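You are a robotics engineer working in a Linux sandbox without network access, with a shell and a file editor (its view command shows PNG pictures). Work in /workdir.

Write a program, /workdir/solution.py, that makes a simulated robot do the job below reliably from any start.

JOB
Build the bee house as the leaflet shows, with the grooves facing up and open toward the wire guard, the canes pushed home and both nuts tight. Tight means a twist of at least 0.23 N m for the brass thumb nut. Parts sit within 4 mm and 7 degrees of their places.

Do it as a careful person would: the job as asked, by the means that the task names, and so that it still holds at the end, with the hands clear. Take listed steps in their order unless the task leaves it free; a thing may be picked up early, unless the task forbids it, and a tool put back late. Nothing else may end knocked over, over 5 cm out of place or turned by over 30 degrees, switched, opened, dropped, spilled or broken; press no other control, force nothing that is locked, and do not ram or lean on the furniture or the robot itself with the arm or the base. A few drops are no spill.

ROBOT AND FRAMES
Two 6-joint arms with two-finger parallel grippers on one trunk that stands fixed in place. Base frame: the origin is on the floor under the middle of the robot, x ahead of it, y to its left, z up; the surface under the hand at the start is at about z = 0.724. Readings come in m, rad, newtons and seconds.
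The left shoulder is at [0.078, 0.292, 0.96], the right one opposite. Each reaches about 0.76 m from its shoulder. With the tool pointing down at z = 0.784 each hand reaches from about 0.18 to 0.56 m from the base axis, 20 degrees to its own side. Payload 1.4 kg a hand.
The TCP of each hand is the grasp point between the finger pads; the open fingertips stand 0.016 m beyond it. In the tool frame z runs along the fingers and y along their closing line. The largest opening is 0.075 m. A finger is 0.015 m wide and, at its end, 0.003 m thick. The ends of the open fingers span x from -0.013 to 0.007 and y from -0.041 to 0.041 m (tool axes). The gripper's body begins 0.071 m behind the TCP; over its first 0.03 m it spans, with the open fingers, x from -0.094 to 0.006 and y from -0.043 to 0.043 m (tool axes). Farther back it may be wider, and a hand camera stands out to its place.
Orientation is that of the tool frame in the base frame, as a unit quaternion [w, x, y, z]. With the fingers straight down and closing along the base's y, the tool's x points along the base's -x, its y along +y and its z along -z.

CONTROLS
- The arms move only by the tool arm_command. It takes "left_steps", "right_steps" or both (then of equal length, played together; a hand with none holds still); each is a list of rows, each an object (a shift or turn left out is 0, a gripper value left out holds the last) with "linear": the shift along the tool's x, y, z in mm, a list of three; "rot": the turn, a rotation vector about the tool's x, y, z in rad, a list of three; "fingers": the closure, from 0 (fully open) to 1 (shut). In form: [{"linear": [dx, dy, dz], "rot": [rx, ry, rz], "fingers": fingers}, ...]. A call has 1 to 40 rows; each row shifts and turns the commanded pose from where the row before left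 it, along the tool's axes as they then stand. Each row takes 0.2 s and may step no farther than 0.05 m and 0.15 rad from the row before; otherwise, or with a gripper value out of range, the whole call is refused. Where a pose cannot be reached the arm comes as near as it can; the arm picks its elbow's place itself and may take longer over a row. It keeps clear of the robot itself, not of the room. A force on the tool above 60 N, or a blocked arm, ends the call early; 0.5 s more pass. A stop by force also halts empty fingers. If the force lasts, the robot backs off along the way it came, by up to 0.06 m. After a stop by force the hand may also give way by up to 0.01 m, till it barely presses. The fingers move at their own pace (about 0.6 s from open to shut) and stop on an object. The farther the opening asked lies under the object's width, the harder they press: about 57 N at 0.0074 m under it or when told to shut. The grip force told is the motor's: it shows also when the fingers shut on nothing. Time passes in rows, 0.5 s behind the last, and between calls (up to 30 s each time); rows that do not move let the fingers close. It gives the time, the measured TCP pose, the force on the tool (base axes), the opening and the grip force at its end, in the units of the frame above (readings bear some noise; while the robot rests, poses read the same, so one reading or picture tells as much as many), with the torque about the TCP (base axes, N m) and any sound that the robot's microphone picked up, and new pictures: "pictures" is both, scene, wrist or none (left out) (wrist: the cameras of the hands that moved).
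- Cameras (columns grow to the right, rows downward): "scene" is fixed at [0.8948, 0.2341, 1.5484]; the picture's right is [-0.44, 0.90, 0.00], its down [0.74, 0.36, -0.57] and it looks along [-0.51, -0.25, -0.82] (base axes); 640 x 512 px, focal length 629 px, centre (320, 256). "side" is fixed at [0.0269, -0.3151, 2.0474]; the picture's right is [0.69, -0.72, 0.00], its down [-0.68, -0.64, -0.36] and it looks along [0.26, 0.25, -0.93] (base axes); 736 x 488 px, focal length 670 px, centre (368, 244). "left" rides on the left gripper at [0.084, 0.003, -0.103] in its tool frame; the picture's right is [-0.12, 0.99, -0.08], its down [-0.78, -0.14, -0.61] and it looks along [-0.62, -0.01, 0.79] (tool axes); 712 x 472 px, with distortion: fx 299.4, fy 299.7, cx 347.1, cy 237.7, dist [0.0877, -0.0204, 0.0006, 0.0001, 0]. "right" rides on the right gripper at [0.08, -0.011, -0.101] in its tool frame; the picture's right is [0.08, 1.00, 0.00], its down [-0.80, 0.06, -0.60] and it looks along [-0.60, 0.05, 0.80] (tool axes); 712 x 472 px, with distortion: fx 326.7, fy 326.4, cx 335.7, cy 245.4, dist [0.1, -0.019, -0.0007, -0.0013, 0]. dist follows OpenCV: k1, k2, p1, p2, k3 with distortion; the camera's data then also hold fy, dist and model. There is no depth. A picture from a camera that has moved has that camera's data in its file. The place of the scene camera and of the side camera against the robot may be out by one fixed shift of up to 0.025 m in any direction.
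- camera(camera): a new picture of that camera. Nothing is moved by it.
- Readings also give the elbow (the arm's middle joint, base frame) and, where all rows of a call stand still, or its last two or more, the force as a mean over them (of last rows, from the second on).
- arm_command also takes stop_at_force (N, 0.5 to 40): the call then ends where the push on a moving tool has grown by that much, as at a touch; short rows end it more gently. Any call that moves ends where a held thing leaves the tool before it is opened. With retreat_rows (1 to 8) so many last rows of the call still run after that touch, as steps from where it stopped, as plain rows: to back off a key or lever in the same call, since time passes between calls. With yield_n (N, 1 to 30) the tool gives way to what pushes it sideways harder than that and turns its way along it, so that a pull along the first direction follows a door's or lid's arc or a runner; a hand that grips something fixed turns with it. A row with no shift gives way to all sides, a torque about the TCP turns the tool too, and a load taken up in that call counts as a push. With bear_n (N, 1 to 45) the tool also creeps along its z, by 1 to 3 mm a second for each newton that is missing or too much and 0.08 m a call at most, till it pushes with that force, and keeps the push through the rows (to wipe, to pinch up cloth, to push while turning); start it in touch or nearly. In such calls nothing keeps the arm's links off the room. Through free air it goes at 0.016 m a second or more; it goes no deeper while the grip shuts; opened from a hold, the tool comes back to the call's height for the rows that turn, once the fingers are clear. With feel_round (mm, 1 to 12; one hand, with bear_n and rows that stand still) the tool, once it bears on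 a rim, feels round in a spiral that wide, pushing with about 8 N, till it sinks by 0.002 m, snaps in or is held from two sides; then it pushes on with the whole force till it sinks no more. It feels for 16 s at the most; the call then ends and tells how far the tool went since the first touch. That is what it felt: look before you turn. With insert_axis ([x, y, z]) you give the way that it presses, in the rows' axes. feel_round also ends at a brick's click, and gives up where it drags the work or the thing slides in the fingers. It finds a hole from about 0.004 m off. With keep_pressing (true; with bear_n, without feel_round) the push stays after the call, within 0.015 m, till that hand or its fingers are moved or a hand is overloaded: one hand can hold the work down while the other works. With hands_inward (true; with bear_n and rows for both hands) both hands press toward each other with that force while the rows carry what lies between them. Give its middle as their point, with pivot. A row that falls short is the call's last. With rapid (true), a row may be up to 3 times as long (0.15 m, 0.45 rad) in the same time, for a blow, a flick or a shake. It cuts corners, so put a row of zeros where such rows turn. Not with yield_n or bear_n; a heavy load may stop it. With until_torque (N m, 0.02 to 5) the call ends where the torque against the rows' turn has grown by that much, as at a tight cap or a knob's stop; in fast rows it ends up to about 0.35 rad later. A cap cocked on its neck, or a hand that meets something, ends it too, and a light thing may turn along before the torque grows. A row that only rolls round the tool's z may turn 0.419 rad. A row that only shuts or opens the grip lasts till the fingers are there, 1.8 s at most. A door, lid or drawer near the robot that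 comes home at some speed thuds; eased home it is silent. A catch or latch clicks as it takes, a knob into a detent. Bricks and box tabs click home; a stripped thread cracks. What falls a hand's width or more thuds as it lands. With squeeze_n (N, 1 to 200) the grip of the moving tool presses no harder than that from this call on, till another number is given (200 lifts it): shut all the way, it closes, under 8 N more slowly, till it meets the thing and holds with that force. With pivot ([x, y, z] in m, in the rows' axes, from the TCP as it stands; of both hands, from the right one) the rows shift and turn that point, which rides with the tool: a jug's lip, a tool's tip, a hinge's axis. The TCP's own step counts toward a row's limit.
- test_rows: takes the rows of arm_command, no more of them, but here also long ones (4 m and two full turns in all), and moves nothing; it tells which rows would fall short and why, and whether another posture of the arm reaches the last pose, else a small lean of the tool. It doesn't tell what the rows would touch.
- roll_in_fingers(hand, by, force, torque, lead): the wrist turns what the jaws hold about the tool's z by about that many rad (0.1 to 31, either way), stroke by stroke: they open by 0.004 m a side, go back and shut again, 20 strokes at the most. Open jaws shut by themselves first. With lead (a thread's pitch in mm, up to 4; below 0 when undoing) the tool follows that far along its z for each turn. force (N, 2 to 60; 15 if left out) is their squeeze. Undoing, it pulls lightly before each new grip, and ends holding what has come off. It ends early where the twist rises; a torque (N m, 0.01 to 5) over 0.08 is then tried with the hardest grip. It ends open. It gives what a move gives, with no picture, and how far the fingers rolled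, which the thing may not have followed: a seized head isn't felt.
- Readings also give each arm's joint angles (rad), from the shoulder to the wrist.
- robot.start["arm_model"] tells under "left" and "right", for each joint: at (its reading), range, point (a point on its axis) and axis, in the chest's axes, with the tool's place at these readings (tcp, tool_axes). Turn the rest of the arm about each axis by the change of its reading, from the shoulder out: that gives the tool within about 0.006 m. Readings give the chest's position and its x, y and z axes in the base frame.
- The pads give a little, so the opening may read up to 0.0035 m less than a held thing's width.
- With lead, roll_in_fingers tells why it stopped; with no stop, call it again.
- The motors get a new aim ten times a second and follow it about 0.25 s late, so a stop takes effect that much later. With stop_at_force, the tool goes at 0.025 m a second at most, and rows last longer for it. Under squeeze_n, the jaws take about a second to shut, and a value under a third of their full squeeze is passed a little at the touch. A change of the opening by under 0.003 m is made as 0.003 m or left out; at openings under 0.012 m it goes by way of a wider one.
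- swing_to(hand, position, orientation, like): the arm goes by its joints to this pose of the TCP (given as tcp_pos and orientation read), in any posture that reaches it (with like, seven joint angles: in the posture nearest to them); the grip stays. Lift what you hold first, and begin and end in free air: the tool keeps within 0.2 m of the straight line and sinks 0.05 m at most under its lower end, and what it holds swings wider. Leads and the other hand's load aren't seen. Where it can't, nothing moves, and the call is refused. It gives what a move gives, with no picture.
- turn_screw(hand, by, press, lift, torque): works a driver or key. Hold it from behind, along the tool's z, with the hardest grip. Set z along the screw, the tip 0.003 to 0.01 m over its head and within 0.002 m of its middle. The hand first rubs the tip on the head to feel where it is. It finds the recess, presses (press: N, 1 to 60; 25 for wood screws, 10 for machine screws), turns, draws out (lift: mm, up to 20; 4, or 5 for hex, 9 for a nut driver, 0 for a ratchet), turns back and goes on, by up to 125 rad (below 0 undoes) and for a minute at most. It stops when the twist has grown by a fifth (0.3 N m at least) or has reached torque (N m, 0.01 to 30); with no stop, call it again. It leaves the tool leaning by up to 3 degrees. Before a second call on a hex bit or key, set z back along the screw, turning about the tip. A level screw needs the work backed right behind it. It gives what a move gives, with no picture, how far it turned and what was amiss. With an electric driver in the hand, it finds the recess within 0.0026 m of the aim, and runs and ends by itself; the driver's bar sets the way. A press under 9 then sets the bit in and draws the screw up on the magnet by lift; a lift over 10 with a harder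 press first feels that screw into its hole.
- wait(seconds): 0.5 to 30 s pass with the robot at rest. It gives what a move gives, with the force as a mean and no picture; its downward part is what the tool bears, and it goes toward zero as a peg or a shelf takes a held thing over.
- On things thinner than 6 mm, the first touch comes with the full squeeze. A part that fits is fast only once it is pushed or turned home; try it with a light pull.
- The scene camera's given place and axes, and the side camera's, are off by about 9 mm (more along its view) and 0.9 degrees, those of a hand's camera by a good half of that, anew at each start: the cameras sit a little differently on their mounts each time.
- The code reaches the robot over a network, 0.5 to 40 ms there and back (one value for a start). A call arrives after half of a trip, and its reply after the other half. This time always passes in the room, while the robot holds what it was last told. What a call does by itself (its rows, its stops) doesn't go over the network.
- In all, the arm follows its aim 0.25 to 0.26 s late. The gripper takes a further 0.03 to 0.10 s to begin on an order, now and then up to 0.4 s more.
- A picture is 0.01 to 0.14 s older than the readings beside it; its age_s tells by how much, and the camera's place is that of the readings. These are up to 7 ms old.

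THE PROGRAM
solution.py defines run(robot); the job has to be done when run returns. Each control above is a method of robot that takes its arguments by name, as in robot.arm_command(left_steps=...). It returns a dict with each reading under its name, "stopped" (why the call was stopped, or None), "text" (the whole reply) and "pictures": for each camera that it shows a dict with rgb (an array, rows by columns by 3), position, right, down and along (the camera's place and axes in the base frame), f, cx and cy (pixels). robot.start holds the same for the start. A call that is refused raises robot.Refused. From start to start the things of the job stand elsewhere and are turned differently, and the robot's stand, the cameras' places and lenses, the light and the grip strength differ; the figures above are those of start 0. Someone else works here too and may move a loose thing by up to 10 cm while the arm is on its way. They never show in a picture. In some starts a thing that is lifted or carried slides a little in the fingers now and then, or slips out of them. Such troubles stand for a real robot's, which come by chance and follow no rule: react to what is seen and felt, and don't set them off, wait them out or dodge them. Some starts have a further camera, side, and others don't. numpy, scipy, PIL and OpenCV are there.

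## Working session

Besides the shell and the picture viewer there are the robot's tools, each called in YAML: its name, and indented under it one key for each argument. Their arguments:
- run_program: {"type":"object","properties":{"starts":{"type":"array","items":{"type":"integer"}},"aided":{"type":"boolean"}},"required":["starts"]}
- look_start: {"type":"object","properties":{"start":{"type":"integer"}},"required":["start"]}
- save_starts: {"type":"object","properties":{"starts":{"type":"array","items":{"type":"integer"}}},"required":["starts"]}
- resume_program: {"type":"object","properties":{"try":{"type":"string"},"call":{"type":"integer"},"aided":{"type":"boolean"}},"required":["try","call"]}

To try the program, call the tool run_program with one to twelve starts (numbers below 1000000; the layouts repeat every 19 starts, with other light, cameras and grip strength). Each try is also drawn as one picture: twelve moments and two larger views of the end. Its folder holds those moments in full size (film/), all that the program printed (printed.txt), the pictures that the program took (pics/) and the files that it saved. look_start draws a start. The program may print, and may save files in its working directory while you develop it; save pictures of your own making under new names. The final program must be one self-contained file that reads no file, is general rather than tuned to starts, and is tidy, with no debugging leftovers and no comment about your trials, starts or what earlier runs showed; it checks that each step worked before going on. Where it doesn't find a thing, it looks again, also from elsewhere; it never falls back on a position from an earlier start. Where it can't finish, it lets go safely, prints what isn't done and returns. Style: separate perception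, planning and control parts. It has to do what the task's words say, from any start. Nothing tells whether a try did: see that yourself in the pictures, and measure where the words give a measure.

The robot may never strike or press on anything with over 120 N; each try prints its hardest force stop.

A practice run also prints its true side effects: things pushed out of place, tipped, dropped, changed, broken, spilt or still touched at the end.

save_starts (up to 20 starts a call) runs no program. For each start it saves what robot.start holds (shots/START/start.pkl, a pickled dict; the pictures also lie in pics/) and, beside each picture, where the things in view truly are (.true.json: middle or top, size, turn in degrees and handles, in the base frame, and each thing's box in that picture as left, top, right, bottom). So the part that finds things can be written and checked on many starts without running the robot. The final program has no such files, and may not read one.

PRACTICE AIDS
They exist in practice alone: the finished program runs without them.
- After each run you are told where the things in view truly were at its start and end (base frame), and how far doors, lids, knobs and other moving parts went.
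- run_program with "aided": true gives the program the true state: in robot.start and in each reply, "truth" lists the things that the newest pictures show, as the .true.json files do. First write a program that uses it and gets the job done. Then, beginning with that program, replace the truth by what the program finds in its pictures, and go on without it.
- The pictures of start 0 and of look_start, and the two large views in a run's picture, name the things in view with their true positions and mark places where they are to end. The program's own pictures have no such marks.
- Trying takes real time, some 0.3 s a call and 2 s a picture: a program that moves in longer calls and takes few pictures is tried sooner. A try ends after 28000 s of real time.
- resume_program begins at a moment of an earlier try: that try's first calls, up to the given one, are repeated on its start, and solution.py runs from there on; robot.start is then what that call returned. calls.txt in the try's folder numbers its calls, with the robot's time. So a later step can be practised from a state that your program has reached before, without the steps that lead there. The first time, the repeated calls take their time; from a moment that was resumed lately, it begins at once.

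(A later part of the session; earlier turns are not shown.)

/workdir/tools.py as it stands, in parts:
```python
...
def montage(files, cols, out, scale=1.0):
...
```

run_program:
  starts: [0]

```text
start 0: the program ran to its end; ended at 18 s after 14 calls; force stops 0; side effects: none; picture: runs/004_start0/film.png
truly, at the start (base frame, m): bee house floor middle [0.5, -0.059, 0.787], turned -98.0 degrees; pale nest tray middle [0.316, 0.156, 0.732], turned 76.0 degrees; pale nest tray middle [0.327, -0.199, 0.732], turned -89.0 degrees; pale nest tray middle [0.289, -0.282, 0.732], turned 76.0 degrees; dark nest tray middle [0.363, 0.223, 0.732], turned 82.0 degrees; dark nest tray middle [0.293, -0.372, 0.732], turned -112.0 degrees; dark nest tray middle [0.315, -0.006, 0.732], turned 48.0 degrees; cane block middle [0.321, -0.112, 0.736], turned 90.0 degrees; cane block middle [0.325, 0.085, 0.736], turned -110.0 degrees; bamboo cane middle [0.534, 0.351, 0.736], turned -93.0 degrees; bamboo cane middle [0.532, 0.321, 0.736], turned -93.0 degrees; bamboo cane middle [0.53, 0.288, 0.736], turned -93.0 degrees; bamboo cane middle [0.528, 0.256, 0.736], turned -93.0 degrees; short wall middle [0.496, -0.196, 0.775], turned -3.0 degrees; long wall middle [0.491, -0.28, 0.775], turned -3.0 degrees; short wall middle [0.493, -0.252, 0.775], turned -3.0 degrees
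truly, at the end (base frame, m): bee house floor middle [0.5, -0.059, 0.787], turned -98.0 degrees; pale nest tray middle [0.316, 0.156, 0.732], turned 76.0 degrees; pale nest tray middle [0.327, -0.199, 0.732], turned -89.0 degrees; pale nest tray middle [0.289, -0.282, 0.732], turned 76.0 degrees; dark nest tray middle [0.363, 0.223, 0.732], turned 82.0 degrees; dark nest tray middle [0.293, -0.372, 0.732], turned -112.0 degrees; dark nest tray middle [0.315, -0.006, 0.732], turned 48.0 degrees; cane block middle [0.321, -0.112, 0.736], turned 90.0 degrees; cane block middle [0.325, 0.085, 0.736], turned -110.0 degrees; bamboo cane middle [0.534, 0.351, 0.736], turned -93.0 degrees; bamboo cane middle [0.532, 0.321, 0.736], turned -93.0 degrees; bamboo cane middle [0.53, 0.288, 0.736], turned -93.0 degrees; bamboo cane middle [0.528, 0.256, 0.736], turned -93.0 degrees; short wall middle [0.496, -0.196, 0.775], turned -3.0 degrees; long wall middle [0.491, -0.28, 0.775], turned -3.0 degrees; short wall middle [0.493, -0.252, 0.775], turned -3.0 degrees
left cmd [0.25 0.45 0.98] err mm [-2.5  1.9  0.2] rot deg [0.46 0.34 0.  ] F [-1.2, -1.7, -1.0] None
right cmd [ 0.55 -0.1   1.03] err mm [-1.1  0.6  2.8] rot deg [ 0.35 -0.18  0.31] F [2.0, 0.5, 0.8] None
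right cmd [0.7326 0.05   1.0254] err mm [-101.9  -82.9    0.7] rot deg [0.09 0.23 0.57] F [-2.7, -1.2, 0.2] None
right cmd [ 0.7326 -0.05    1.0254] err mm [-102.   -84.4   -1.5] rot deg [-0.05  0.49 -0.15] F [5.5, 1.6, 1.5] None
right cmd [ 0.7326 -0.155   1.0254] err mm [-101.1  -82.9   -2.4] rot deg [0.   0.59 0.  ] F [2.8, 0.3, 0.7] None
right cmd [ 0.7326 -0.26    1.0254] err mm [-101.5  -83.4    0.7] rot deg [ 0.15  0.08 -0.05] F [-3.3, 1.0, -1.2] None
right cmd [ 0.6924 -0.26    0.9393] err mm [-101.7  -82.8   -0.5] rot deg [0.2  0.38 0.11] F [3.4, 0.5, 0.4] None
right cmd [ 0.6924 -0.155   0.9393] err mm [-103.   -83.5    2.5] rot deg [ 0.15 -0.03  0.21] F [-1.6, 0.1, -1.6] None
right cmd [ 0.6924 -0.05    0.9393] err mm [-103.4  -83.9    3.4] rot deg [ 0.2  -0.13  0.11] F [-3.0, -1.3, -1.4] None
right cmd [0.6924 0.05   0.9393] err mm [-102.3  -84.4    3.4] rot deg [ 0.3  -0.13  0.16] F [-3.0, -3.3, -0.7] None
right cmd [0.6673 0.05   0.8738] err mm [-101.2  -83.3    3.6] rot deg [ 0.1  -0.38  0.5 ] F [-6.0, -3.7, 0.3] None
right cmd [ 0.6673 -0.05    0.8738] err mm [-102.1  -83.8   -0.5] rot deg [-0.22  0.09 -0.06] F [3.9, 1.2, 0.6] None
right cmd [ 0.6673 -0.155   0.8738] err mm [-102.7  -83.5   -0.7] rot deg [-0.06  0.34  0.22] F [1.8, -0.3, -0.7] None
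right cmd [ 0.6673 -0.26    0.8738] err mm [-101.7  -83.6    2.2] rot deg [-0.06 -0.27  0.22] F [-4.4, 0.4, 1.2] None
```

```bash
cd /workdir; python3 -c "
from tools import *
fs=sorted(glob.glob('runs/004_start0/pics/*right.png'))
print(fs)
ims=[cv2.imread(f)[::-1,::-1].copy() for f in fs]
montage([ims[i] for i in (5,6,7,8,9,10)],3,'tmp/a.png')
"
```

```text
['runs/004_start0/pics/000_right.png', 'runs/004_start0/pics/003_right.png', 'runs/004_start0/pics/005_right.png', 'runs/004_start0/pics/006_right.png', 'runs/004_start0/pics/007_right.png', 'runs/004_start0/pics/008_right.png', 'runs/004_start0/pics/009_right.png', 'runs/004_start0/pics/011_right.png', 'runs/004_start0/pics/012_right.png', 'runs/004_start0/pics/013_right.png', 'runs/004_start0/pics/014_right.png', 'runs/004_start0/pics/015_right.png', 'runs/004_start0/pics/017_right.png']
```

View /workdir/tmp/a.png

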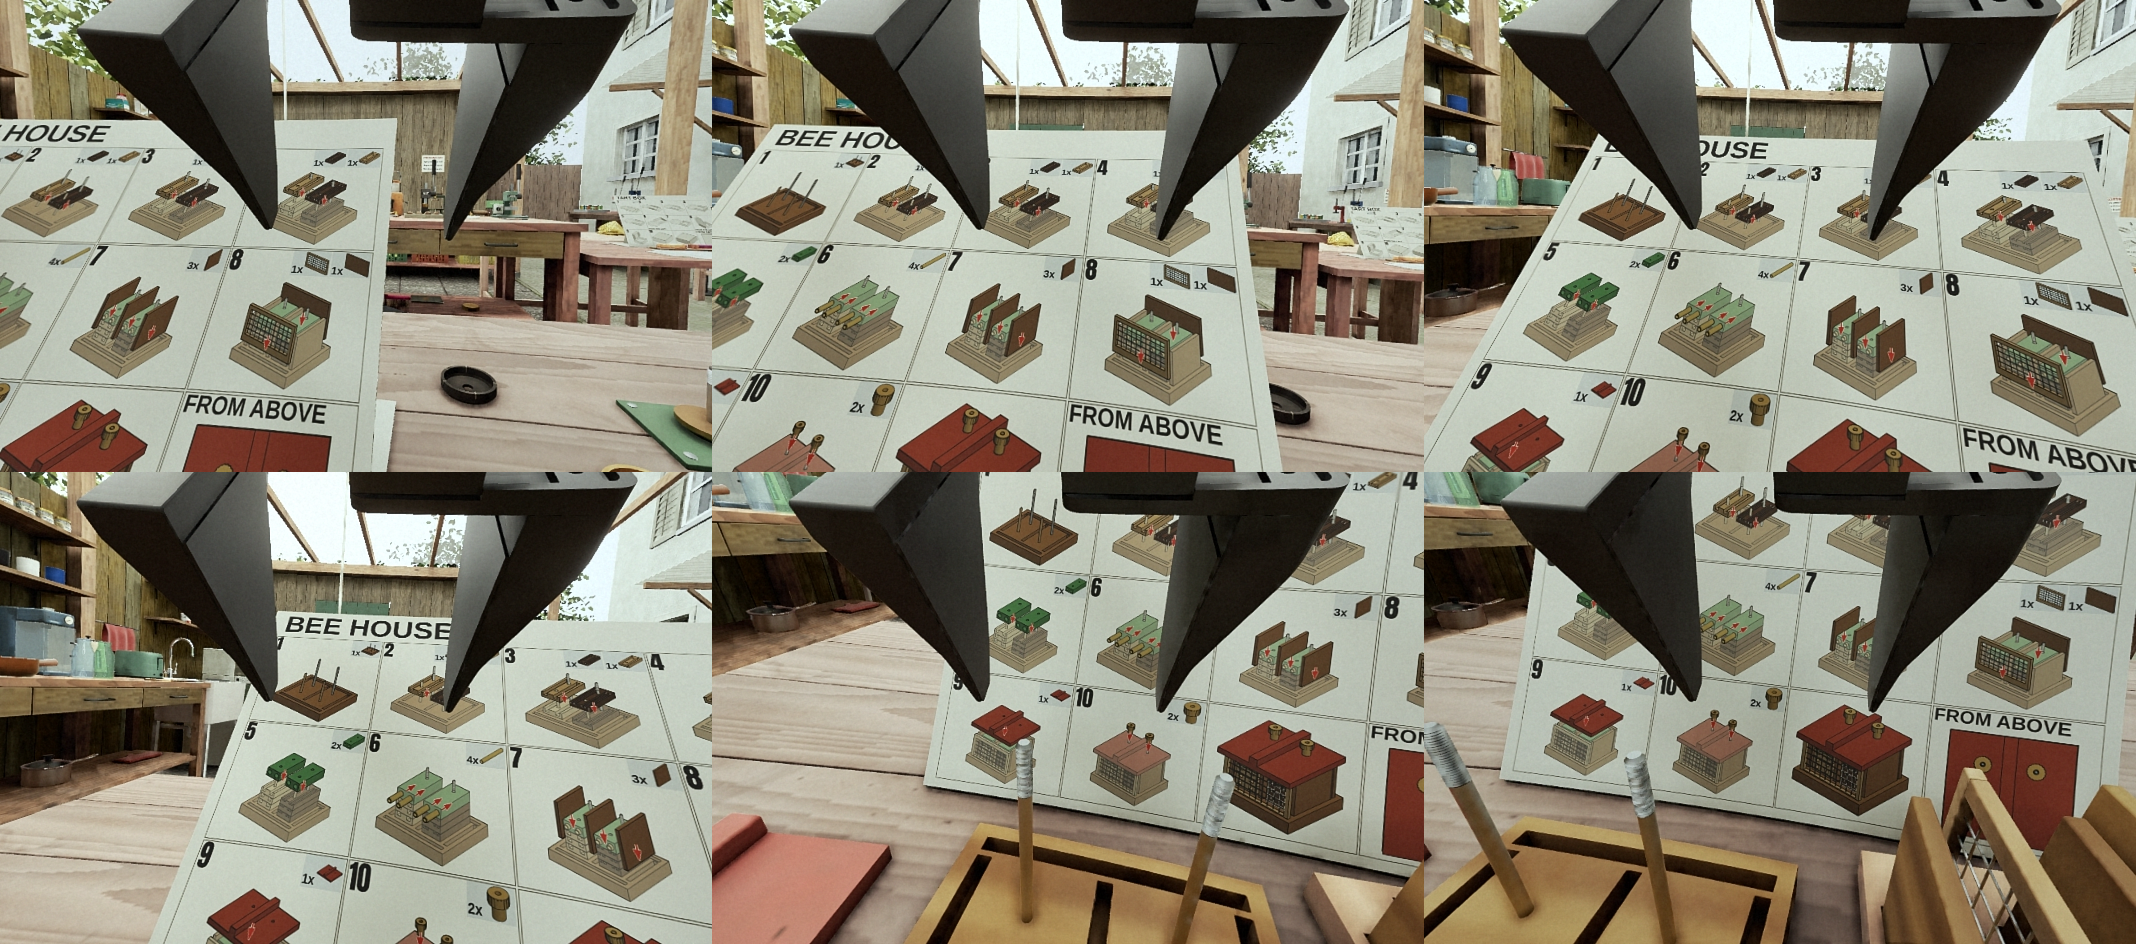

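```bash
cd /workdir; python3 -c "
from tools import *
f=lambda n: cv2.imread(f'runs/004_start0/pics/{n:03d}_right.png')[::-1,::-1].copy()
a=f(11);b=f(9);c=f(13);d=f(14)
montage([a[140:472,60:712],c[50:382,60:712]],1,'tmp/a.png',3)
"
```

```text
(no output)
```

View /workdir/tmp/a.png

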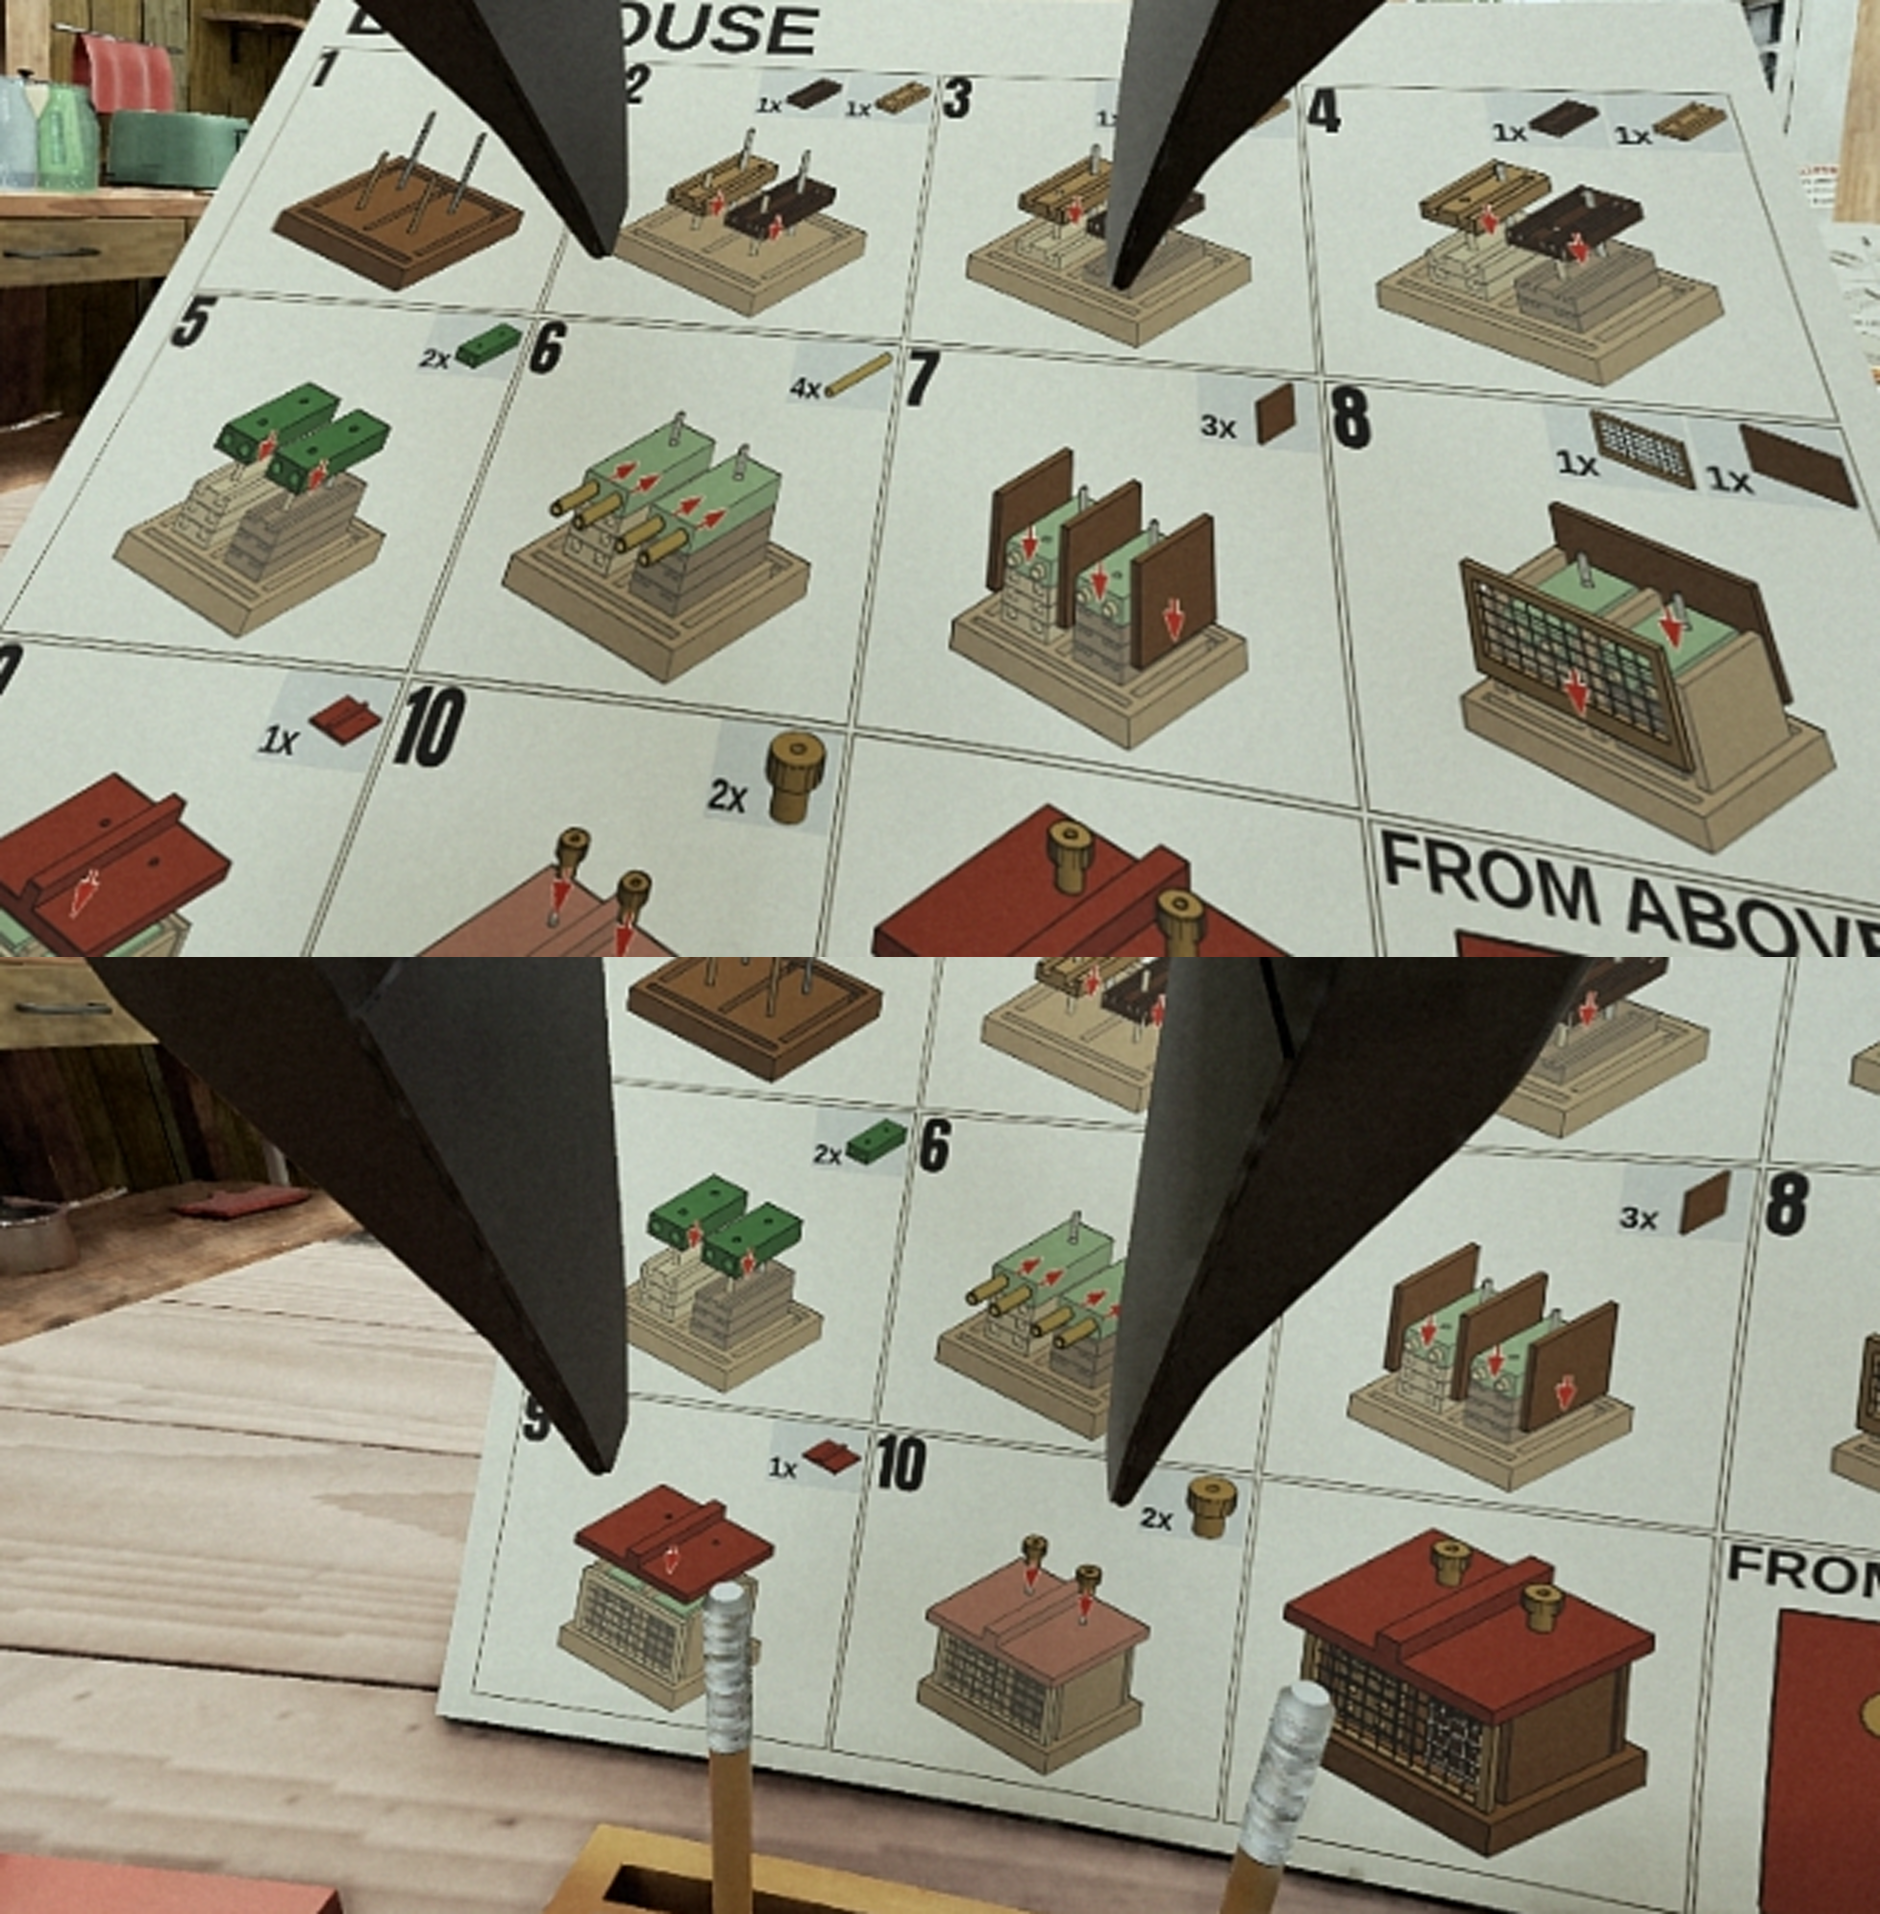

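```bash
cd /workdir; cat > tmp/kin0.py <<'E'
import pickle,numpy as np
from scipy.spatial.transform import Rotation as Rot
np.set_printoptions(precision=4,suppress=True,linewidth=200)
for s in (0,1,2,3):
  d=pickle.load(open(f'shots/{s}/start.pkl','rb'))
  for side in ('left','right'):
    m=d['arm_model'][side]
    at=np.array(m['at']);P=np.array(m['point']);A=np.array(m['axis']);tcp=np.array(m['tcp']);T=np.array(m['tool_axes']).T
    q=np.array([0,0,0,np.pi/2,0,np.pi/2,0])
    for j in (6,5,4,3,1,0):
        R=Rot.from_rotvec(A[j]/np.linalg.norm(A[j])*(q[j]-at[j])).as_matrix()
        for k in range(j+1,7):
            P[k]=P[j]+R@(P[k]-P[j]);A[k]=R@A[k]
        tcp=P[j]+R@(tcp-P[j]);T=R@T
    print(s,side,P[[0,1,3,4,5,6]].ravel(),tcp); 
    if s==0: print(A,T)
E
python3 tmp/kin0.py; python3 - <<'E'
import pickle
for s in range(19):
    d=pickle.load(open(f'/workdir/shots/{s}/start.pkl','rb'))
    import numpy as np
    from scipy.spatial.transform import Rotation as Rot
    out=[]
    for side in ('left','right'):
        q=d[side+'_orientation'];R=Rot.from_quat(q[1:]+q[:1]).as_matrix();p=d['pictures'][side]
        out.append((np.round(R.T@(p['position']-d[side+'_tcp_pos']),4).tolist(),np.round(R.T@p['along'],2).tolist(),p['f'],p['dist'][0], d[side+'_tcp_pos']))
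    print(s,out, d['chest position'])
E
```

```text
0 left [ 0.06    0.3    -0.0409  0.08    0.3     0.      0.08    0.3     0.2639  0.325   0.3     0.324   0.399   0.3     0.3635  0.4343  0.3     0.3239] [0.5653 0.3001 0.28  ]
[[ 0.      0.     -1.    ]
 [-0.      1.      0.    ]
 [ 0.      0.      0.    ]
 [-0.      1.     -0.    ]
 [-0.      1.     -0.    ]
 [ 0.0001  0.      1.    ]
 [-1.     -0.0001  0.0001]] [[-0.0001 -0.0001  1.    ]
 [ 0.0001  1.      0.0001]
 [-1.      0.0001 -0.0001]]
0 right [ 0.06   -0.3    -0.0409  0.08   -0.3     0.      0.08   -0.3     0.264   0.325  -0.3     0.3239  0.399  -0.3     0.3635  0.4343 -0.3     0.324 ] [ 0.5653 -0.3001  0.28  ]
[[ 0.      0.      1.    ]
 [ 0.0001  1.      0.    ]
 [ 0.      0.      0.    ]
 [ 0.0001  1.     -0.    ]
 [ 0.0001  1.     -0.    ]
 [-0.0001 -0.0001 -1.    ]
 [ 1.      0.     -0.0001]] [[-0.0001 -0.      1.    ]
 [-0.      1.      0.    ]
 [-1.      0.     -0.0001]]
1 left [ 0.06    0.3    -0.0409  0.08    0.3     0.      0.08    0.3     0.2639  0.325   0.3     0.324   0.399   0.3     0.3635  0.4343  0.3     0.324 ] [0.5653 0.2999 0.2801]
1 right [ 0.06   -0.3    -0.0409  0.08   -0.2999  0.      0.08   -0.3     0.2641  0.3249 -0.3     0.324   0.3989 -0.3001  0.3635  0.4342 -0.3     0.324 ] [ 0.5652 -0.3     0.2801]
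2 left [ 0.06    0.3    -0.0409  0.0799  0.3     0.      0.08    0.3     0.264   0.325   0.2999  0.3241  0.399   0.3     0.3635  0.4343  0.3     0.324 ] [0.5653 0.3    0.28  ]
2 right [ 0.06   -0.3    -0.0409  0.08   -0.2999  0.      0.08   -0.2999  0.264   0.325  -0.2999  0.3239  0.3989 -0.3001  0.3634  0.4343 -0.3     0.3239] [ 0.5652 -0.3     0.2799]
3 left [ 0.06    0.3    -0.0409  0.08    0.3     0.      0.08    0.3     0.264   0.325   0.3     0.324   0.399   0.3     0.3635  0.4343  0.3     0.3239] [0.5653 0.3    0.28  ]
3 right [ 0.06   -0.3    -0.0409  0.08   -0.3     0.      0.08   -0.3     0.264   0.325  -0.3     0.324   0.399  -0.3     0.3635  0.4343 -0.3     0.324 ] [ 0.5653 -0.3     0.28  ]
0 [([0.0841, 0.0031, -0.1031], [-0.62, -0.01, 0.79], 299.4, np.float64(0.0877), [0.2725, 0.1916, 1.0213]), ([0.0803, -0.0096, -0.1012], [-0.6, 0.05, 0.8], 326.7, np.float64(0.1), [0.3234, -0.0839, 0.9486])] [-0.0001, -0.0, 0.96]
1 [([0.08, 0.0062, -0.101], [-0.66, -0.09, 0.74], 334.5, np.float64(0.0941), [0.3239, 0.5261, 0.9389]), ([0.0833, -0.0009, -0.1009], [-0.61, 0.1, 0.79], 339.3, np.float64(0.0862), [0.3655, -0.1482, 0.9375])] [-0.0001, -0.0001, 0.9599]
2 [([0.0786, 0.0048, -0.1042], [-0.66, -0.03, 0.75], 309.1, np.float64(0.0412), [0.3108, 0.2446, 1.0225]), ([0.0791, -0.0037, -0.1008], [-0.66, 0.06, 0.75], 307.5, np.float64(0.0525), [0.2642, -0.0636, 1.0063])] [0.0001, 0.0001, 0.96]
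3 [([0.0846, 0.0069, -0.1016], [-0.66, 0.01, 0.75], 357.9, np.float64(0.0501), [0.3456, 0.1943, 0.9497]), ([0.082, -0.0122, -0.102], [-0.61, 0.09, 0.79], 281.1, np.float64(0.1), [0.3161, -0.1065, 0.9493])] [-0.0001, 0.0001, 0.9601]
4 [([0.0817, 0.0034, -0.1005], [-0.57, -0.07, 0.82], 296.6, np.float64(0.0731), [0.3401, 0.5071, 0.9469]), ([0.0778, -0.0126, -0.1017], [-0.55, 0.09, 0.83], 277.8, np.float64(0.1), [0.2497, -0.472, 1.0108])] [-0.0001, 0.0, 0.9601]
5 [([0.0791, 0.0092, -0.1055], [-0.57, -0.07, 0.82], 334.5, np.float64(0.0692), [0.2625, 0.345, 1.0015]), ([0.0814, -0.0093, -0.1], [-0.64, 0.11, 0.76], 346.5, np.float64(0.0552), [0.3128, -0.3632, 0.9362])] [-0.0, 0.0001, 0.96]
6 [([0.0868, 0.0114, -0.1042], [-0.59, -0.03, 0.81], 345.3, np.float64(0.0728), [0.3524, 0.2596, 0.939]), ([0.077, -0.0009, -0.1005], [-0.66, 0.06, 0.75], 317.8, np.float64(0.0607), [0.3025, -0.395, 0.9892])] [0.0001, -0.0001, 0.9599]
7 [([0.0856, 0.0036, -0.1047], [-0.63, -0.02, 0.77], 298.4, np.float64(0.1), [0.2763, 0.2853, 0.9929]), ([0.0779, -0.0078, -0.1001], [-0.56, 0.04, 0.83], 321.5, np.float64(0.1), [0.3007, -0.3952, 0.9443])] [0.0001, -0.0002, 0.9597]
8 [([0.0829, 0.0088, -0.101], [-0.67, -0.12, 0.74], 344.6, np.float64(0.0518), [0.2606, 0.4672, 0.9999]), ([0.0815, -0.0095, -0.102], [-0.62, 0.01, 0.79], 343.9, np.float64(0.0442), [0.2966, -0.1537, 0.9729])] [-0.0002, -0.0, 0.9601]
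9 [([0.0795, 0.0073, -0.1004], [-0.64, -0.11, 0.76], 288.1, np.float64(0.0982), [0.2584, 0.0852, 0.9903]), ([0.0784, -0.001, -0.1018], [-0.6, -0.01, 0.8], 299.4, np.float64(0.1), [0.3147, -0.1089, 0.9655])] [0.0001, -0.0001, 0.96]
10 [([0.0855, 0.0059, -0.1031], [-0.63, -0.08, 0.77], 315.6, np.float64(0.0714), [0.2938, 0.1574, 1.0093]), ([0.0845, -0.0031, -0.1005], [-0.65, -0.0, 0.76], 298.9, np.float64(0.0971), [0.3161, -0.1078, 0.9425])] [0.0003, 0.0001, 0.96]
11 [([0.0846, 0.0067, -0.1024], [-0.65, -0.02, 0.76], 356.9, np.float64(0.1), [0.3535, 0.1759, 0.9427]), ([0.0878, -0.0122, -0.1056], [-0.6, 0.02, 0.8], 347.9, np.float64(0.0614), [0.3133, -0.1153, 0.9758])] [0.0, 0.0001, 0.96]
12 [([0.086, 0.005, -0.1046], [-0.58, -0.04, 0.82], 346.2, np.float64(0.0982), [0.335, 0.2063, 0.9724]), ([0.0874, -0.01, -0.1049], [-0.56, 0.07, 0.83], 338.9, np.float64(0.0625), [0.2857, -0.4285, 0.9866])] [-0.0, -0.0001, 0.9601]
13 [([0.0846, 0.0096, -0.1065], [-0.67, -0.03, 0.74], 319.4, np.float64(0.1), [0.3293, 0.2191, 0.9436]), ([0.0847, -0.0048, -0.1048], [-0.55, -0.01, 0.83], 327.9, np.float64(0.1), [0.2848, -0.4285, 0.9699])] [0.0002, -0.0001, 0.96]
14 [([0.082, 0.0114, -0.101], [-0.59, -0.12, 0.8], 345.7, np.float64(0.1), [0.2958, 0.2616, 0.9741]), ([0.0792, -0.0101, -0.1006], [-0.68, 0.04, 0.74], 327.1, np.float64(0.0893), [0.2927, -0.4129, 0.9828])] [-0.0, 0.0, 0.9601]
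15 [([0.0854, 0.0038, -0.1025], [-0.63, -0.12, 0.77], 272.7, np.float64(0.0946), [0.3043, 0.1356, 0.9951]), ([0.0863, -0.0121, -0.104], [-0.54, 0.08, 0.84], 293.4, np.float64(0.1), [0.3149, -0.1096, 0.9485])] [0.0001, -0.0, 0.96]
16 [([0.0876, 0.0094, -0.105], [-0.55, -0.07, 0.83], 285.5, np.float64(0.0736), [0.3611, 0.1588, 0.9461]), ([0.0851, -0.0099, -0.1014], [-0.66, 0.08, 0.75], 340.7, np.float64(0.0719), [0.314, -0.1106, 0.9733])] [0.0, -0.0001, 0.96]
17 [([0.0818, 0.0037, -0.1059], [-0.55, 0.0, 0.84], 291.6, np.float64(0.0572), [0.3128, 0.1129, 0.9481]), ([0.0818, -0.0119, -0.1051], [-0.58, 0.01, 0.81], 327.7, np.float64(0.0521), [0.3545, -0.1732, 0.9476])] [0.0, -0.0001, 0.9601]
18 [([0.0772, 0.0053, -0.1009], [-0.65, -0.04, 0.76], 322.8, np.float64(0.0406), [0.3094, 0.1255, 0.9967]), ([0.0771, -0.0092, -0.1001], [-0.65, 0.04, 0.76], 353.2, np.float64(0.0505), [0.3222, -0.0839, 0.941])] [-0.0002, -0.0001, 0.9602]
```

```bash
cd /workdir; cat > dev/base.py <<'E'
import numpy as np, cv2, pickle, time, os
from scipy.spatial.transform import Rotation as Rot
np.set_printoptions(precision=4,suppress=True,linewidth=200)

DOWN=np.diag([-1.0,1.0,-1.0])
def Rz(a): c,s=np.cos(a),np.sin(a); return np.array([[c,-s,0],[s,c,0],[0,0,1.]])
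def Ry(a): c,s=np.cos(a),np.sin(a); return np.array([[c,0,s],[0,1.,0],[-s,0,c]])
def Rx(a): c,s=np.cos(a),np.sin(a); return np.array([[1.,0,0],[0,c,-s],[0,s,c]])
def q2R(q): return Rot.from_quat([q[1],q[2],q[3],q[0]]).as_matrix()
def R2q(R):
    q=Rot.from_matrix(R).as_quat(); return [float(q[3]),float(q[0]),float(q[1]),float(q[2])]
def tool(yaw=0,tilt=0,lean=0): return Rz(np.radians(yaw))@Rx(np.radians(lean))@Ry(-np.radians(tilt))@DOWN
SG={'left':-1,'right':1}
LO=np.array([-2.58309,-1.53589,0.03491,-1.53589,0.03491,-2.05949]);HI=np.array([3.01942,2.05949,3.05433,1.53589,3.10669,2.05949])
E0=np.array([[0,0,1.],[0,1,0],[-1,0,0]])
def fk(side,q):
    s=SG[side]
    R=Rz(s*q[0]);p=np.array([0.06,-0.3*s,0.96])+R@[0.02,0,0]
    R=R@Ry(q[1]);p=p+R@[0,0,0.264]
    R=R@Ry(q[2]-np.pi/2);p=p+R@[0.245,0,0.06]
    R=R@Ry(q[3]);p=p+R@[0.074,0,0]
    R=R@Rz(-s*(q[4]-np.pi/2))@Rx(s*q[5])
    return p+R@[0.1663,0,-0.044],R@E0
def ik(side,p,R):
    s=SG[side]
    a=R[:,2];W=p-0.1663*a-0.044*R[:,0]-[0.06,-0.3*s,0.96]
    az=np.arctan2(W[1],W[0]);Z=Rz(az);al=Z.T@a;Wl=Z.T@W
    psi=np.arcsin(np.clip(al[1],-1,1));phi=np.arctan2(-al[2],al[0])
    r=Wl[0]-0.02-0.074*np.cos(phi);z=Wl[2]+0.074*np.sin(phi)
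    l1=0.264;l2=np.hypot(.245,.06);d=np.hypot(r,z)
    c=(d*d-l1*l1-l2*l2)/(2*l1*l2)
    if abs(c)>1: return None
    e=np.arccos(c);q2=np.arctan2(r,z)-np.arctan2(l2*np.sin(e),l1+l2*np.cos(e))
    q3=e+np.arctan2(.06,.245)
    M=(Z@Ry(phi)@Rz(psi)).T@R@E0.T
    return np.array([s*az,q2,q3,phi-q2-q3+np.pi/2,np.pi/2-s*psi,s*np.arctan2(M[2,1],M[1,1])])
def ok(side,p,R,m=0.03):
    q=ik(side,np.array(p,float),R)
    return q is not None and (q>LO+m).all() and (q<HI-m).all() and q[2]>0.45
LOG=[]
class Arm:
    def __init__(s,robot,side):
        s.robot=robot; s.side=side
        s.read(robot.start); s.cp=s.p.copy(); s.cR=s.R.copy()
    def read(s,r):
        s.last=r
        s.p=np.array(r[s.side+'_tcp_pos']); s.R=q2R(r[s.side+'_orientation']); s.q=np.delete(r[s.side+'_joint angles'],2)
    def rows(s,p,R,step=0.04,turn=0.14):
        rv=Rot.from_matrix(s.cR.T@R).as_rotvec()
        n=int(max(1,np.ceil(np.linalg.norm(p-s.cp)/step),np.ceil(np.linalg.norm(rv)/turn)))
        out=[];Rk=s.cR
        for k in range(n):
            out.append({'linear':list(map(float,1000*Rk.T@(p-s.cp)/n)),'rot':list(map(float,rv/n))})
            Rk=Rk@Rot.from_rotvec(rv/n).as_matrix()
        return out
    def move(s,p,R,fingers=None,step=0.04,tag='',quiet=False,**kw):
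        p=np.array(p,float)
        if not ok(s.side,p,R):
            print('unreachable',s.side,p,ik(s.side,p,R)); return None
        rows=s.rows(p,R,step)
        if fingers is not None: rows[0]['fingers']=fingers
        r=s.robot.arm_command(**{s.side+'_steps':rows},**kw)
        s.cp=p;s.cR=R;s.read(r)
        LOG.append(dict(side=s.side,cp=p,cR=R,r={k:v for k,v in r.items() if k!='text'},tag=tag))
        if not quiet: print(s.side,tag,'cmd',p.round(4),'err mm',((s.p-p)*1000).round(1),'dq mrad',((ik(s.side,s.p,s.R)-ik(s.side,p,R))*1000).round(1),'F',r[s.side+'_force'],r['stopped'])
        return r
def dump(): pickle.dump(LOG,open('log.pkl','wb'))
E
cat > tmp/t.py <<'E'
exec(open('dev/base.py').read())
for s in range(3):
    d=pickle.load(open(f'shots/{s}/start.pkl','rb'))
    for side in SG:
        m=d['arm_model'][side];q=np.delete(m['at'],2);p,R=fk(side,q)
        print(p-m['tcp']-[0,0,0.96],np.abs(R-np.array(m['tool_axes']).T).max(),ik(side,p,R)-q, ik(side,np.array(d[side+'_tcp_pos']),q2R(d[side+'_orientation']))-np.delete(d[side+'_joint angles'],2))
q=np.array([.3,.2,1.2,.5,1.0,-.7])
for side in SG: print(ik(side,*fk(side,q)))
# reach map
for tilt in (0,10,20,30,45):
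    print('tilt',tilt)
    for z in (0.735,0.78,0.86,0.90):
        print('  z',z,[ (y,max([x for x in np.arange(0.2,0.8,0.005) if ok('right',[x,y,z],tool(0,tilt))],default=0).round(3).item()) for y in (-0.3,-0.15,-0.05,0.05)])
E
python3 tmp/t.py
```

```text
[-0.     -0.0001  0.0001] 0.00012661960984624264 [-0.  0. -0.  0.  0. -0.] [ 0.0005  0.0018 -0.0004  0.0008 -0.0001  0.0005]
[-0.0001  0.     -0.    ] 0.00011657309218938809 [-0. -0.  0.  0.  0. -0.] [-0.0002  0.0008  0.0003  0.0006  0.0005 -0.0001]
[-0.0001  0.     -0.    ] 0.00017038455182095236 [ 0. -0.  0.  0.  0.  0.] [ 0.0008  0.0014 -0.001   0.0021 -0.0005 -0.0012]
[-0.  0. -0.] 0.00010884648762533216 [ 0. -0.  0.  0.  0.  0.] [ 0.      0.0006  0.0014 -0.0005  0.0004  0.    ]
[-0.      0.     -0.0001] 8.094141839028635e-05 [-0. -0.  0. -0.  0. -0.] [ 0.0006  0.0014 -0.0003  0.0012  0.0007  0.0016]
[-0.  0. -0.] 9.87674526392781e-05 [-0. -0.  0. -0.  0. -0.] [ 0.0001  0.0002 -0.0006  0.0013 -0.0017 -0.0009]
[ 0.3  0.2  1.2  0.5  1.  -0.7]
[ 0.3  0.2  1.2  0.5  1.  -0.7]
tilt 0
  z 0.735 [(-0.3, 0.545), (-0.15, 0.525), (-0.05, 0.485), (0.05, 0.415)]
  z 0.78 [(-0.3, 0.545), (-0.15, 0.52), (-0.05, 0.48), (0.05, 0.41)]
  z 0.86 [(-0.3, 0.525), (-0.15, 0.505), (-0.05, 0.46), (0.05, 0.39)]
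  z 0.9 [(-0.3, 0.51), (-0.15, 0.485), (-0.05, 0.44), (0.05, 0.365)]
tilt 10
  z 0.735 [(-0.3, 0.59), (-0.15, 0.565), (-0.05, 0.525), (0.05, 0.46)]
  z 0.78 [(-0.3, 0.585), (-0.15, 0.565), (-0.05, 0.525), (0.05, 0.455)]
  z 0.86 [(-0.3, 0.57), (-0.15, 0.545), (-0.05, 0.505), (0.05, 0.43)]
  z 0.9 [(-0.3, 0.555), (-0.15, 0.53), (-0.05, 0.49), (0.05, 0.41)]
tilt 20
  z 0.735 [(-0.3, 0.63), (-0.15, 0.61), (-0.05, 0.57), (0.05, 0.5)]
  z 0.78 [(-0.3, 0.63), (-0.15, 0.605), (-0.05, 0.565), (0.05, 0.495)]
  z 0.86 [(-0.3, 0.61), (-0.15, 0.59), (-0.05, 0.545), (0.05, 0.475)]
  z 0.9 [(-0.3, 0.6), (-0.15, 0.575), (-0.05, 0.53), (0.05, 0.455)]
tilt 30
  z 0.735 [(-0.3, 0.675), (-0.15, 0.65), (-0.05, 0.61), (0.05, 0.545)]
  z 0.78 [(-0.3, 0.67), (-0.15, 0.65), (-0.05, 0.61), (0.05, 0.54)]
  z 0.86 [(-0.3, 0.655), (-0.15, 0.635), (-0.05, 0.59), (0.05, 0.52)]
  z 0.9 [(-0.3, 0.645), (-0.15, 0.62), (-0.05, 0.58), (0.05, 0.505)]
tilt 45
  z 0.735 [(-0.3, 0.73), (-0.15, 0.71), (-0.05, 0.67), (0.05, 0.605)]
  z 0.78 [(-0.3, 0.73), (-0.15, 0.71), (-0.05, 0.67), (0.05, 0.605)]
  z 0.86 [(-0.3, 0.72), (-0.15, 0.7), (-0.05, 0.66), (0.05, 0.59)]
  z 0.9 [(-0.3, 0.71), (-0.15, 0.69), (-0.05, 0.65), (0.05, 0.58)]
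```

```bash
cd /workdir; cat > dev/e1.py <<'E'
def run(robot):
    rng=np.random.default_rng(0)
    L=Arm(robot,'left'); A=Arm(robot,'right')
    L.move([0.25,0.48,0.98],DOWN)
    def tour(A,pts):
        for (x,y,z,yaw,tilt,lean) in pts:
            A.move([x,y,z],tool(yaw,tilt,lean),pictures='wrist',quiet=False)
    pts=[(0.36,-0.1,0.93,0,0,0),(0.36,-0.2,0.93,0,0,0),(0.36,-0.3,0.93,0,0,0),(0.40,-0.3,0.9,30,10,0),(0.42,-0.24,0.89,-30,10,0),(0.5,-0.24,0.88,0,0,0),(0.53,-0.24,0.88,0,10,0),
         (0.47,-0.26,0.88,60,0,0),(0.47,-0.26,0.88,90,0,0),(0.45,-0.22,0.90,90,20,0),(0.45,-0.22,0.90,40,20,0),(0.45,-0.2,0.9,-50,0,0),(0.42,-0.2,0.9,-80,0,0),(0.42,-0.1,0.92,-30,10,0),
         (0.45,-0.06,0.9,0,0,0),(0.5,-0.06,0.89,0,20,0),(0.54,-0.06,0.89,0,20,0),(0.56,-0.06,0.92,0,25,0),(0.5,-0.06,0.9,30,15,0),(0.5,-0.06,0.9,60,15,0),(0.47,-0.06,0.9,90,20,0),(0.5,-0.03,0.9,30,25,0),(0.46,-0.06,0.9,0,15,20),(0.43,-0.06,0.9,0,15,-15),
         (0.40,-0.06,0.88,0,25,0),(0.40,-0.06,0.82,0,25,0),(0.40,-0.07,0.80,0,35,0),(0.33,-0.11,0.80,0,0,0),(0.33,-0.11,0.78,0,20,0),(0.28,-0.11,0.78,0,25,0),(0.33,-0.2,0.78,0,0,0),(0.33,-0.2,0.78,0,20,0),(0.35,-0.2,0.80,0,0,0),(0.3,-0.28,0.78,-14,0,0),(0.3,-0.28,0.78,-14,20,0),(0.3,-0.28,0.79,60,10,0),(0.3,-0.37,0.78,-22,0,0),(0.3,-0.37,0.78,-22,20,0),(0.3,-0.37,0.79,-90,10,0),(0.32,-0.2,0.82,80,10,0),(0.32,-0.11,0.82,80,10,0),(0.32,-0.11,0.82,120,20,0),(0.32,-0.01,0.81,30,0,0),(0.32,-0.01,0.79,-40,10,0),(0.33,0.06,0.83,0,10,0),(0.33,-0.05,0.93,0,0,0),(0.3,-0.3,0.95,0,0,0),(0.25,-0.48,0.98,0,0,0)]
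    tour(A,pts)
    pts=[(0.36,0.35,0.93,0,0,0),(0.38,0.25,0.93,0,0,0),(0.38,0.15,0.93,0,0,0),(0.40,0.05,0.93,0,0,0),(0.45,0.1,0.88,0,0,0),(0.53,0.1,0.85,0,15,0),(0.53,0.1,0.82,0,25,0),(0.5,0.12,0.85,-40,10,0),(0.5,0.12,0.85,40,20,0),(0.52,0.2,0.85,0,10,0),(0.52,0.3,0.83,0,0,0),(0.53,0.3,0.79,0,15,0),(0.5,0.3,0.79,0,30,0),(0.5,0.3,0.8,70,10,0),(0.5,0.3,0.8,-70,10,0),
         (0.4,0.31,0.82,0,0,0),(0.4,0.31,0.78,0,30,0),(0.33,0.31,0.78,0,30,0),(0.33,0.31,0.78,0,0,0),(0.33,0.3,0.79,60,20,0),(0.37,0.22,0.78,-8,0,0),(0.37,0.22,0.78,-8,25,0),(0.32,0.15,0.78,-14,0,0),(0.32,0.15,0.78,-14,25,0),(0.33,0.085,0.79,-20,0,0),(0.30,0.085,0.79,-20,25,0),(0.33,0.085,0.81,-100,20,0),(0.33,0.0,0.83,-40,10,0),(0.38,-0.03,0.9,0,20,0),(0.47,-0.05,0.9,-20,30,0),(0.47,-0.03,0.9,-60,25,0),(0.47,0.0,0.9,-90,20,0),(0.35,0.2,0.95,0,0,0)]
    tour(L,pts)
    dump()
E
cat dev/base.py dev/e1.py > solution.py
```

```text
(no output)
```

run_program:
  starts: [0]

```text
start 0: the program ran to its end; ended at 132 s after 80 calls; force stops 0; side effects: none; picture: runs/005_start0/film.png
truly, at the start (base frame, m): bee house floor middle [0.5, -0.059, 0.787], turned -98.0 degrees; pale nest tray middle [0.316, 0.156, 0.732], turned 76.0 degrees; pale nest tray middle [0.327, -0.199, 0.732], turned -89.0 degrees; pale nest tray middle [0.289, -0.282, 0.732], turned 76.0 degrees; dark nest tray middle [0.363, 0.223, 0.732], turned 82.0 degrees; dark nest tray middle [0.293, -0.372, 0.732], turned -112.0 degrees; dark nest tray middle [0.315, -0.006, 0.732], turned 48.0 degrees; cane block middle [0.321, -0.112, 0.736], turned 90.0 degrees; cane block middle [0.325, 0.085, 0.736], turned -110.0 degrees; bamboo cane middle [0.534, 0.351, 0.736], turned -93.0 degrees; bamboo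 cane middle [0.532, 0.321, 0.736], turned -93.0 degrees; bamboo cane middle [0.53, 0.288, 0.736], turned -93.0 degrees; bamboo cane middle [0.528, 0.256, 0.736], turned -93.0 degrees; short wall middle [0.496, -0.196, 0.775], turned -3.0 degrees; long wall middle [0.491, -0.28, 0.775], turned -3.0 degrees; short wall middle [0.493, -0.252, 0.775], turned -3.0 degrees
truly, at the end (base frame, m): bee house floor middle [0.5, -0.059, 0.787], turned -98.0 degrees; pale nest tray middle [0.316, 0.156, 0.732], turned 76.0 degrees; pale nest tray middle [0.327, -0.199, 0.732], turned -89.0 degrees; pale nest tray middle [0.32, -0.32, 0.732], turned 75.0 degrees; dark nest tray middle [0.363, 0.223, 0.732], turned 82.0 degrees; dark nest tray middle [0.293, -0.372, 0.732], turned -112.0 degrees; dark nest tray middle [0.315, -0.006, 0.732], turned 48.0 degrees; cane block middle [0.321, -0.112, 0.736], turned 90.0 degrees; cane block middle [0.325, 0.085, 0.736], turned -110.0 degrees; bamboo cane middle [0.534, 0.351, 0.736], turned -93.0 degrees; bamboo cane middle [0.532, 0.321, 0.736], turned -93.0 degrees; bamboo cane middle [0.53, 0.288, 0.736], turned -93.0 degrees; bamboo cane middle [0.528, 0.256, 0.736], turned -93.0 degrees; short wall middle [0.496, -0.196, 0.775], turned -3.0 degrees; long wall middle [0.491, -0.28, 0.775], turned -3.0 degrees; short wall middle [0.493, -0.252, 0.775], turned -3.0 degrees
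 mrad [ 0.9  6.  -6.6 -6.4  1.7 -3.4] F [3.9, -0.8, -1.3] None
left  cmd [0.5  0.3  0.79] err mm [ 1.8  0.9 -1.8] dq mrad [-2.3 10.4 -9.6  0.8 -1.6 -3.9] F [2.8, 0.0, -1.3] None
left  cmd [0.5 0.3 0.8] err mm [0.2 0.7 1. ] dq mrad [ 0.2 -3.8  2.4 -1.9  4.5 -0.8] F [-0.7, -0.3, -0.7] None
left  cmd [0.5 0.3 0.8] err mm [ 1.   2.8 -1.2] dq mrad [-5.5  3.4 -0.8 -5.5  2.5  2.5] F [5.2, -0.3, -1.5] None
left  cmd [0.4  0.31 0.82] err mm [ 0.2 -1.1 -2.1] dq mrad [ 2.7  8.  -2.9 -1.1 -1.9 -3.3] F [-1.2, 0.7, -0.5] None
left  cmd [0.4  0.31 0.78] err mm [-0.1  0.2 -1.4] dq mrad [ 0.5  6.  -2.1 -0.4  2.3 -0.1] F [-0.7, 0.2, 0.6] None
left  cmd [0.33 0.31 0.78] err mm [ 0.1  1.6 -0.4] dq mrad [-3.7  5.1 -8.1 10.8  2.8 -2.5] F [1.4, -0.8, -1.5] None
left  cmd [0.33 0.31 0.78] err mm [0.  0.  0.6] dq mrad [-2.5 -6.4  5.7 -5.2 -4.2 -0.5] F [-3.4, 0.6, 0.2] None
left  cmd [0.33 0.3  0.79] err mm [ 0.7  1.1 -0.7] dq mrad [-8.   5.2 -3.4 -2.2 -7.2 -9.3] F [1.6, -1.1, -0.1] None
left  cmd [0.37 0.22 0.78] err mm [0.4 2.5 0. ] dq mrad [-5.5 -3.4  5.1 -5.   4.6  0.1] F [-3.5, 0.3, 0.4] None
left  cmd [0.37 0.22 0.78] err mm [ 0.9  1.5 -0.5] dq mrad [-6.2  4.8 -5.5  4.1 -2.2 -1.3] F [1.5, -0.3, -1.0] None
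left  cmd [0.32 0.15 0.78] err mm [1.3 0.9 0.9] dq mrad [-1.9 -7.4  5.6 -6.9  5.4  1.9] F [1.4, -0.5, -0.6] None
left  cmd [0.32 0.15 0.78] err mm [ 1.2  1.3 -0.7] dq mrad [-6.5  4.4 -2.3 -1.  -1.7 -2. ] F [2.1, -2.1, -1.7] None
left  cmd [0.33  0.085 0.79 ] err mm [0.9 2.8 0.8] dq mrad [ -7.  -10.   12.4  -8.6   0.8  -5.7] F [-3.7, 2.1, 2.2] None
left  cmd [0.3   0.085 0.79 ] err mm [ 1.4  0.7 -0.9] dq mrad [-4.2  6.5 -5.1  1.8 -0.5 -4.6] F [2.9, -2.0, -1.6] None
left  cmd [0.33  0.085 0.81 ] err mm [0.3 0.1 0.4] dq mrad [ 1.9 -3.6  3.5 -4.9  5.8  4.2] F [1.9, -1.7, -1.5] None
left  cmd [0.33 0.   0.83] err mm [-0.5  0.2 -0.4] dq mrad [ 0.2 -3.7  7.9 -7.2 -1.1 -0.4] F [-1.7, 3.5, -0.2] None
left  cmd [ 0.38 -0.03  0.9 ] err mm [ 0.  -0.4  1.3] dq mrad [ 0.5 -7.5  8.  -8.8 -1.  -4.5] F [-0.6, 0.3, -1.5] None
left  cmd [ 0.47 -0.05  0.9 ] err mm [1.1 0.9 2.6] dq mrad [ 0.  -2.  -5.4  4.9  8.3 -0.9] F [-0.2, 0.8, 0.8] None
left  cmd [ 0.47 -0.03  0.9 ] err mm [ 0.3 -0.8  1.7] dq mrad [  1.5 -10.8  15.  -15.8   3.6   6.1] F [3.0, -3.6, 1.2] None
left  cmd [0.47 0.   0.9 ] err mm [ 0.1 -0.5  2.4] dq mrad [  1.9 -16.5  21.8 -17.9   4.5   6.1] F [2.7, -1.7, 0.1] None
left  cmd [0.35 0.2  0.95] err mm [ 0.9 -0.2 -1.4] dq mrad [ 0.8  0.6  4.1 -8.5  1.1 -3.2] F [3.4, -1.7, 0.8] None
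```

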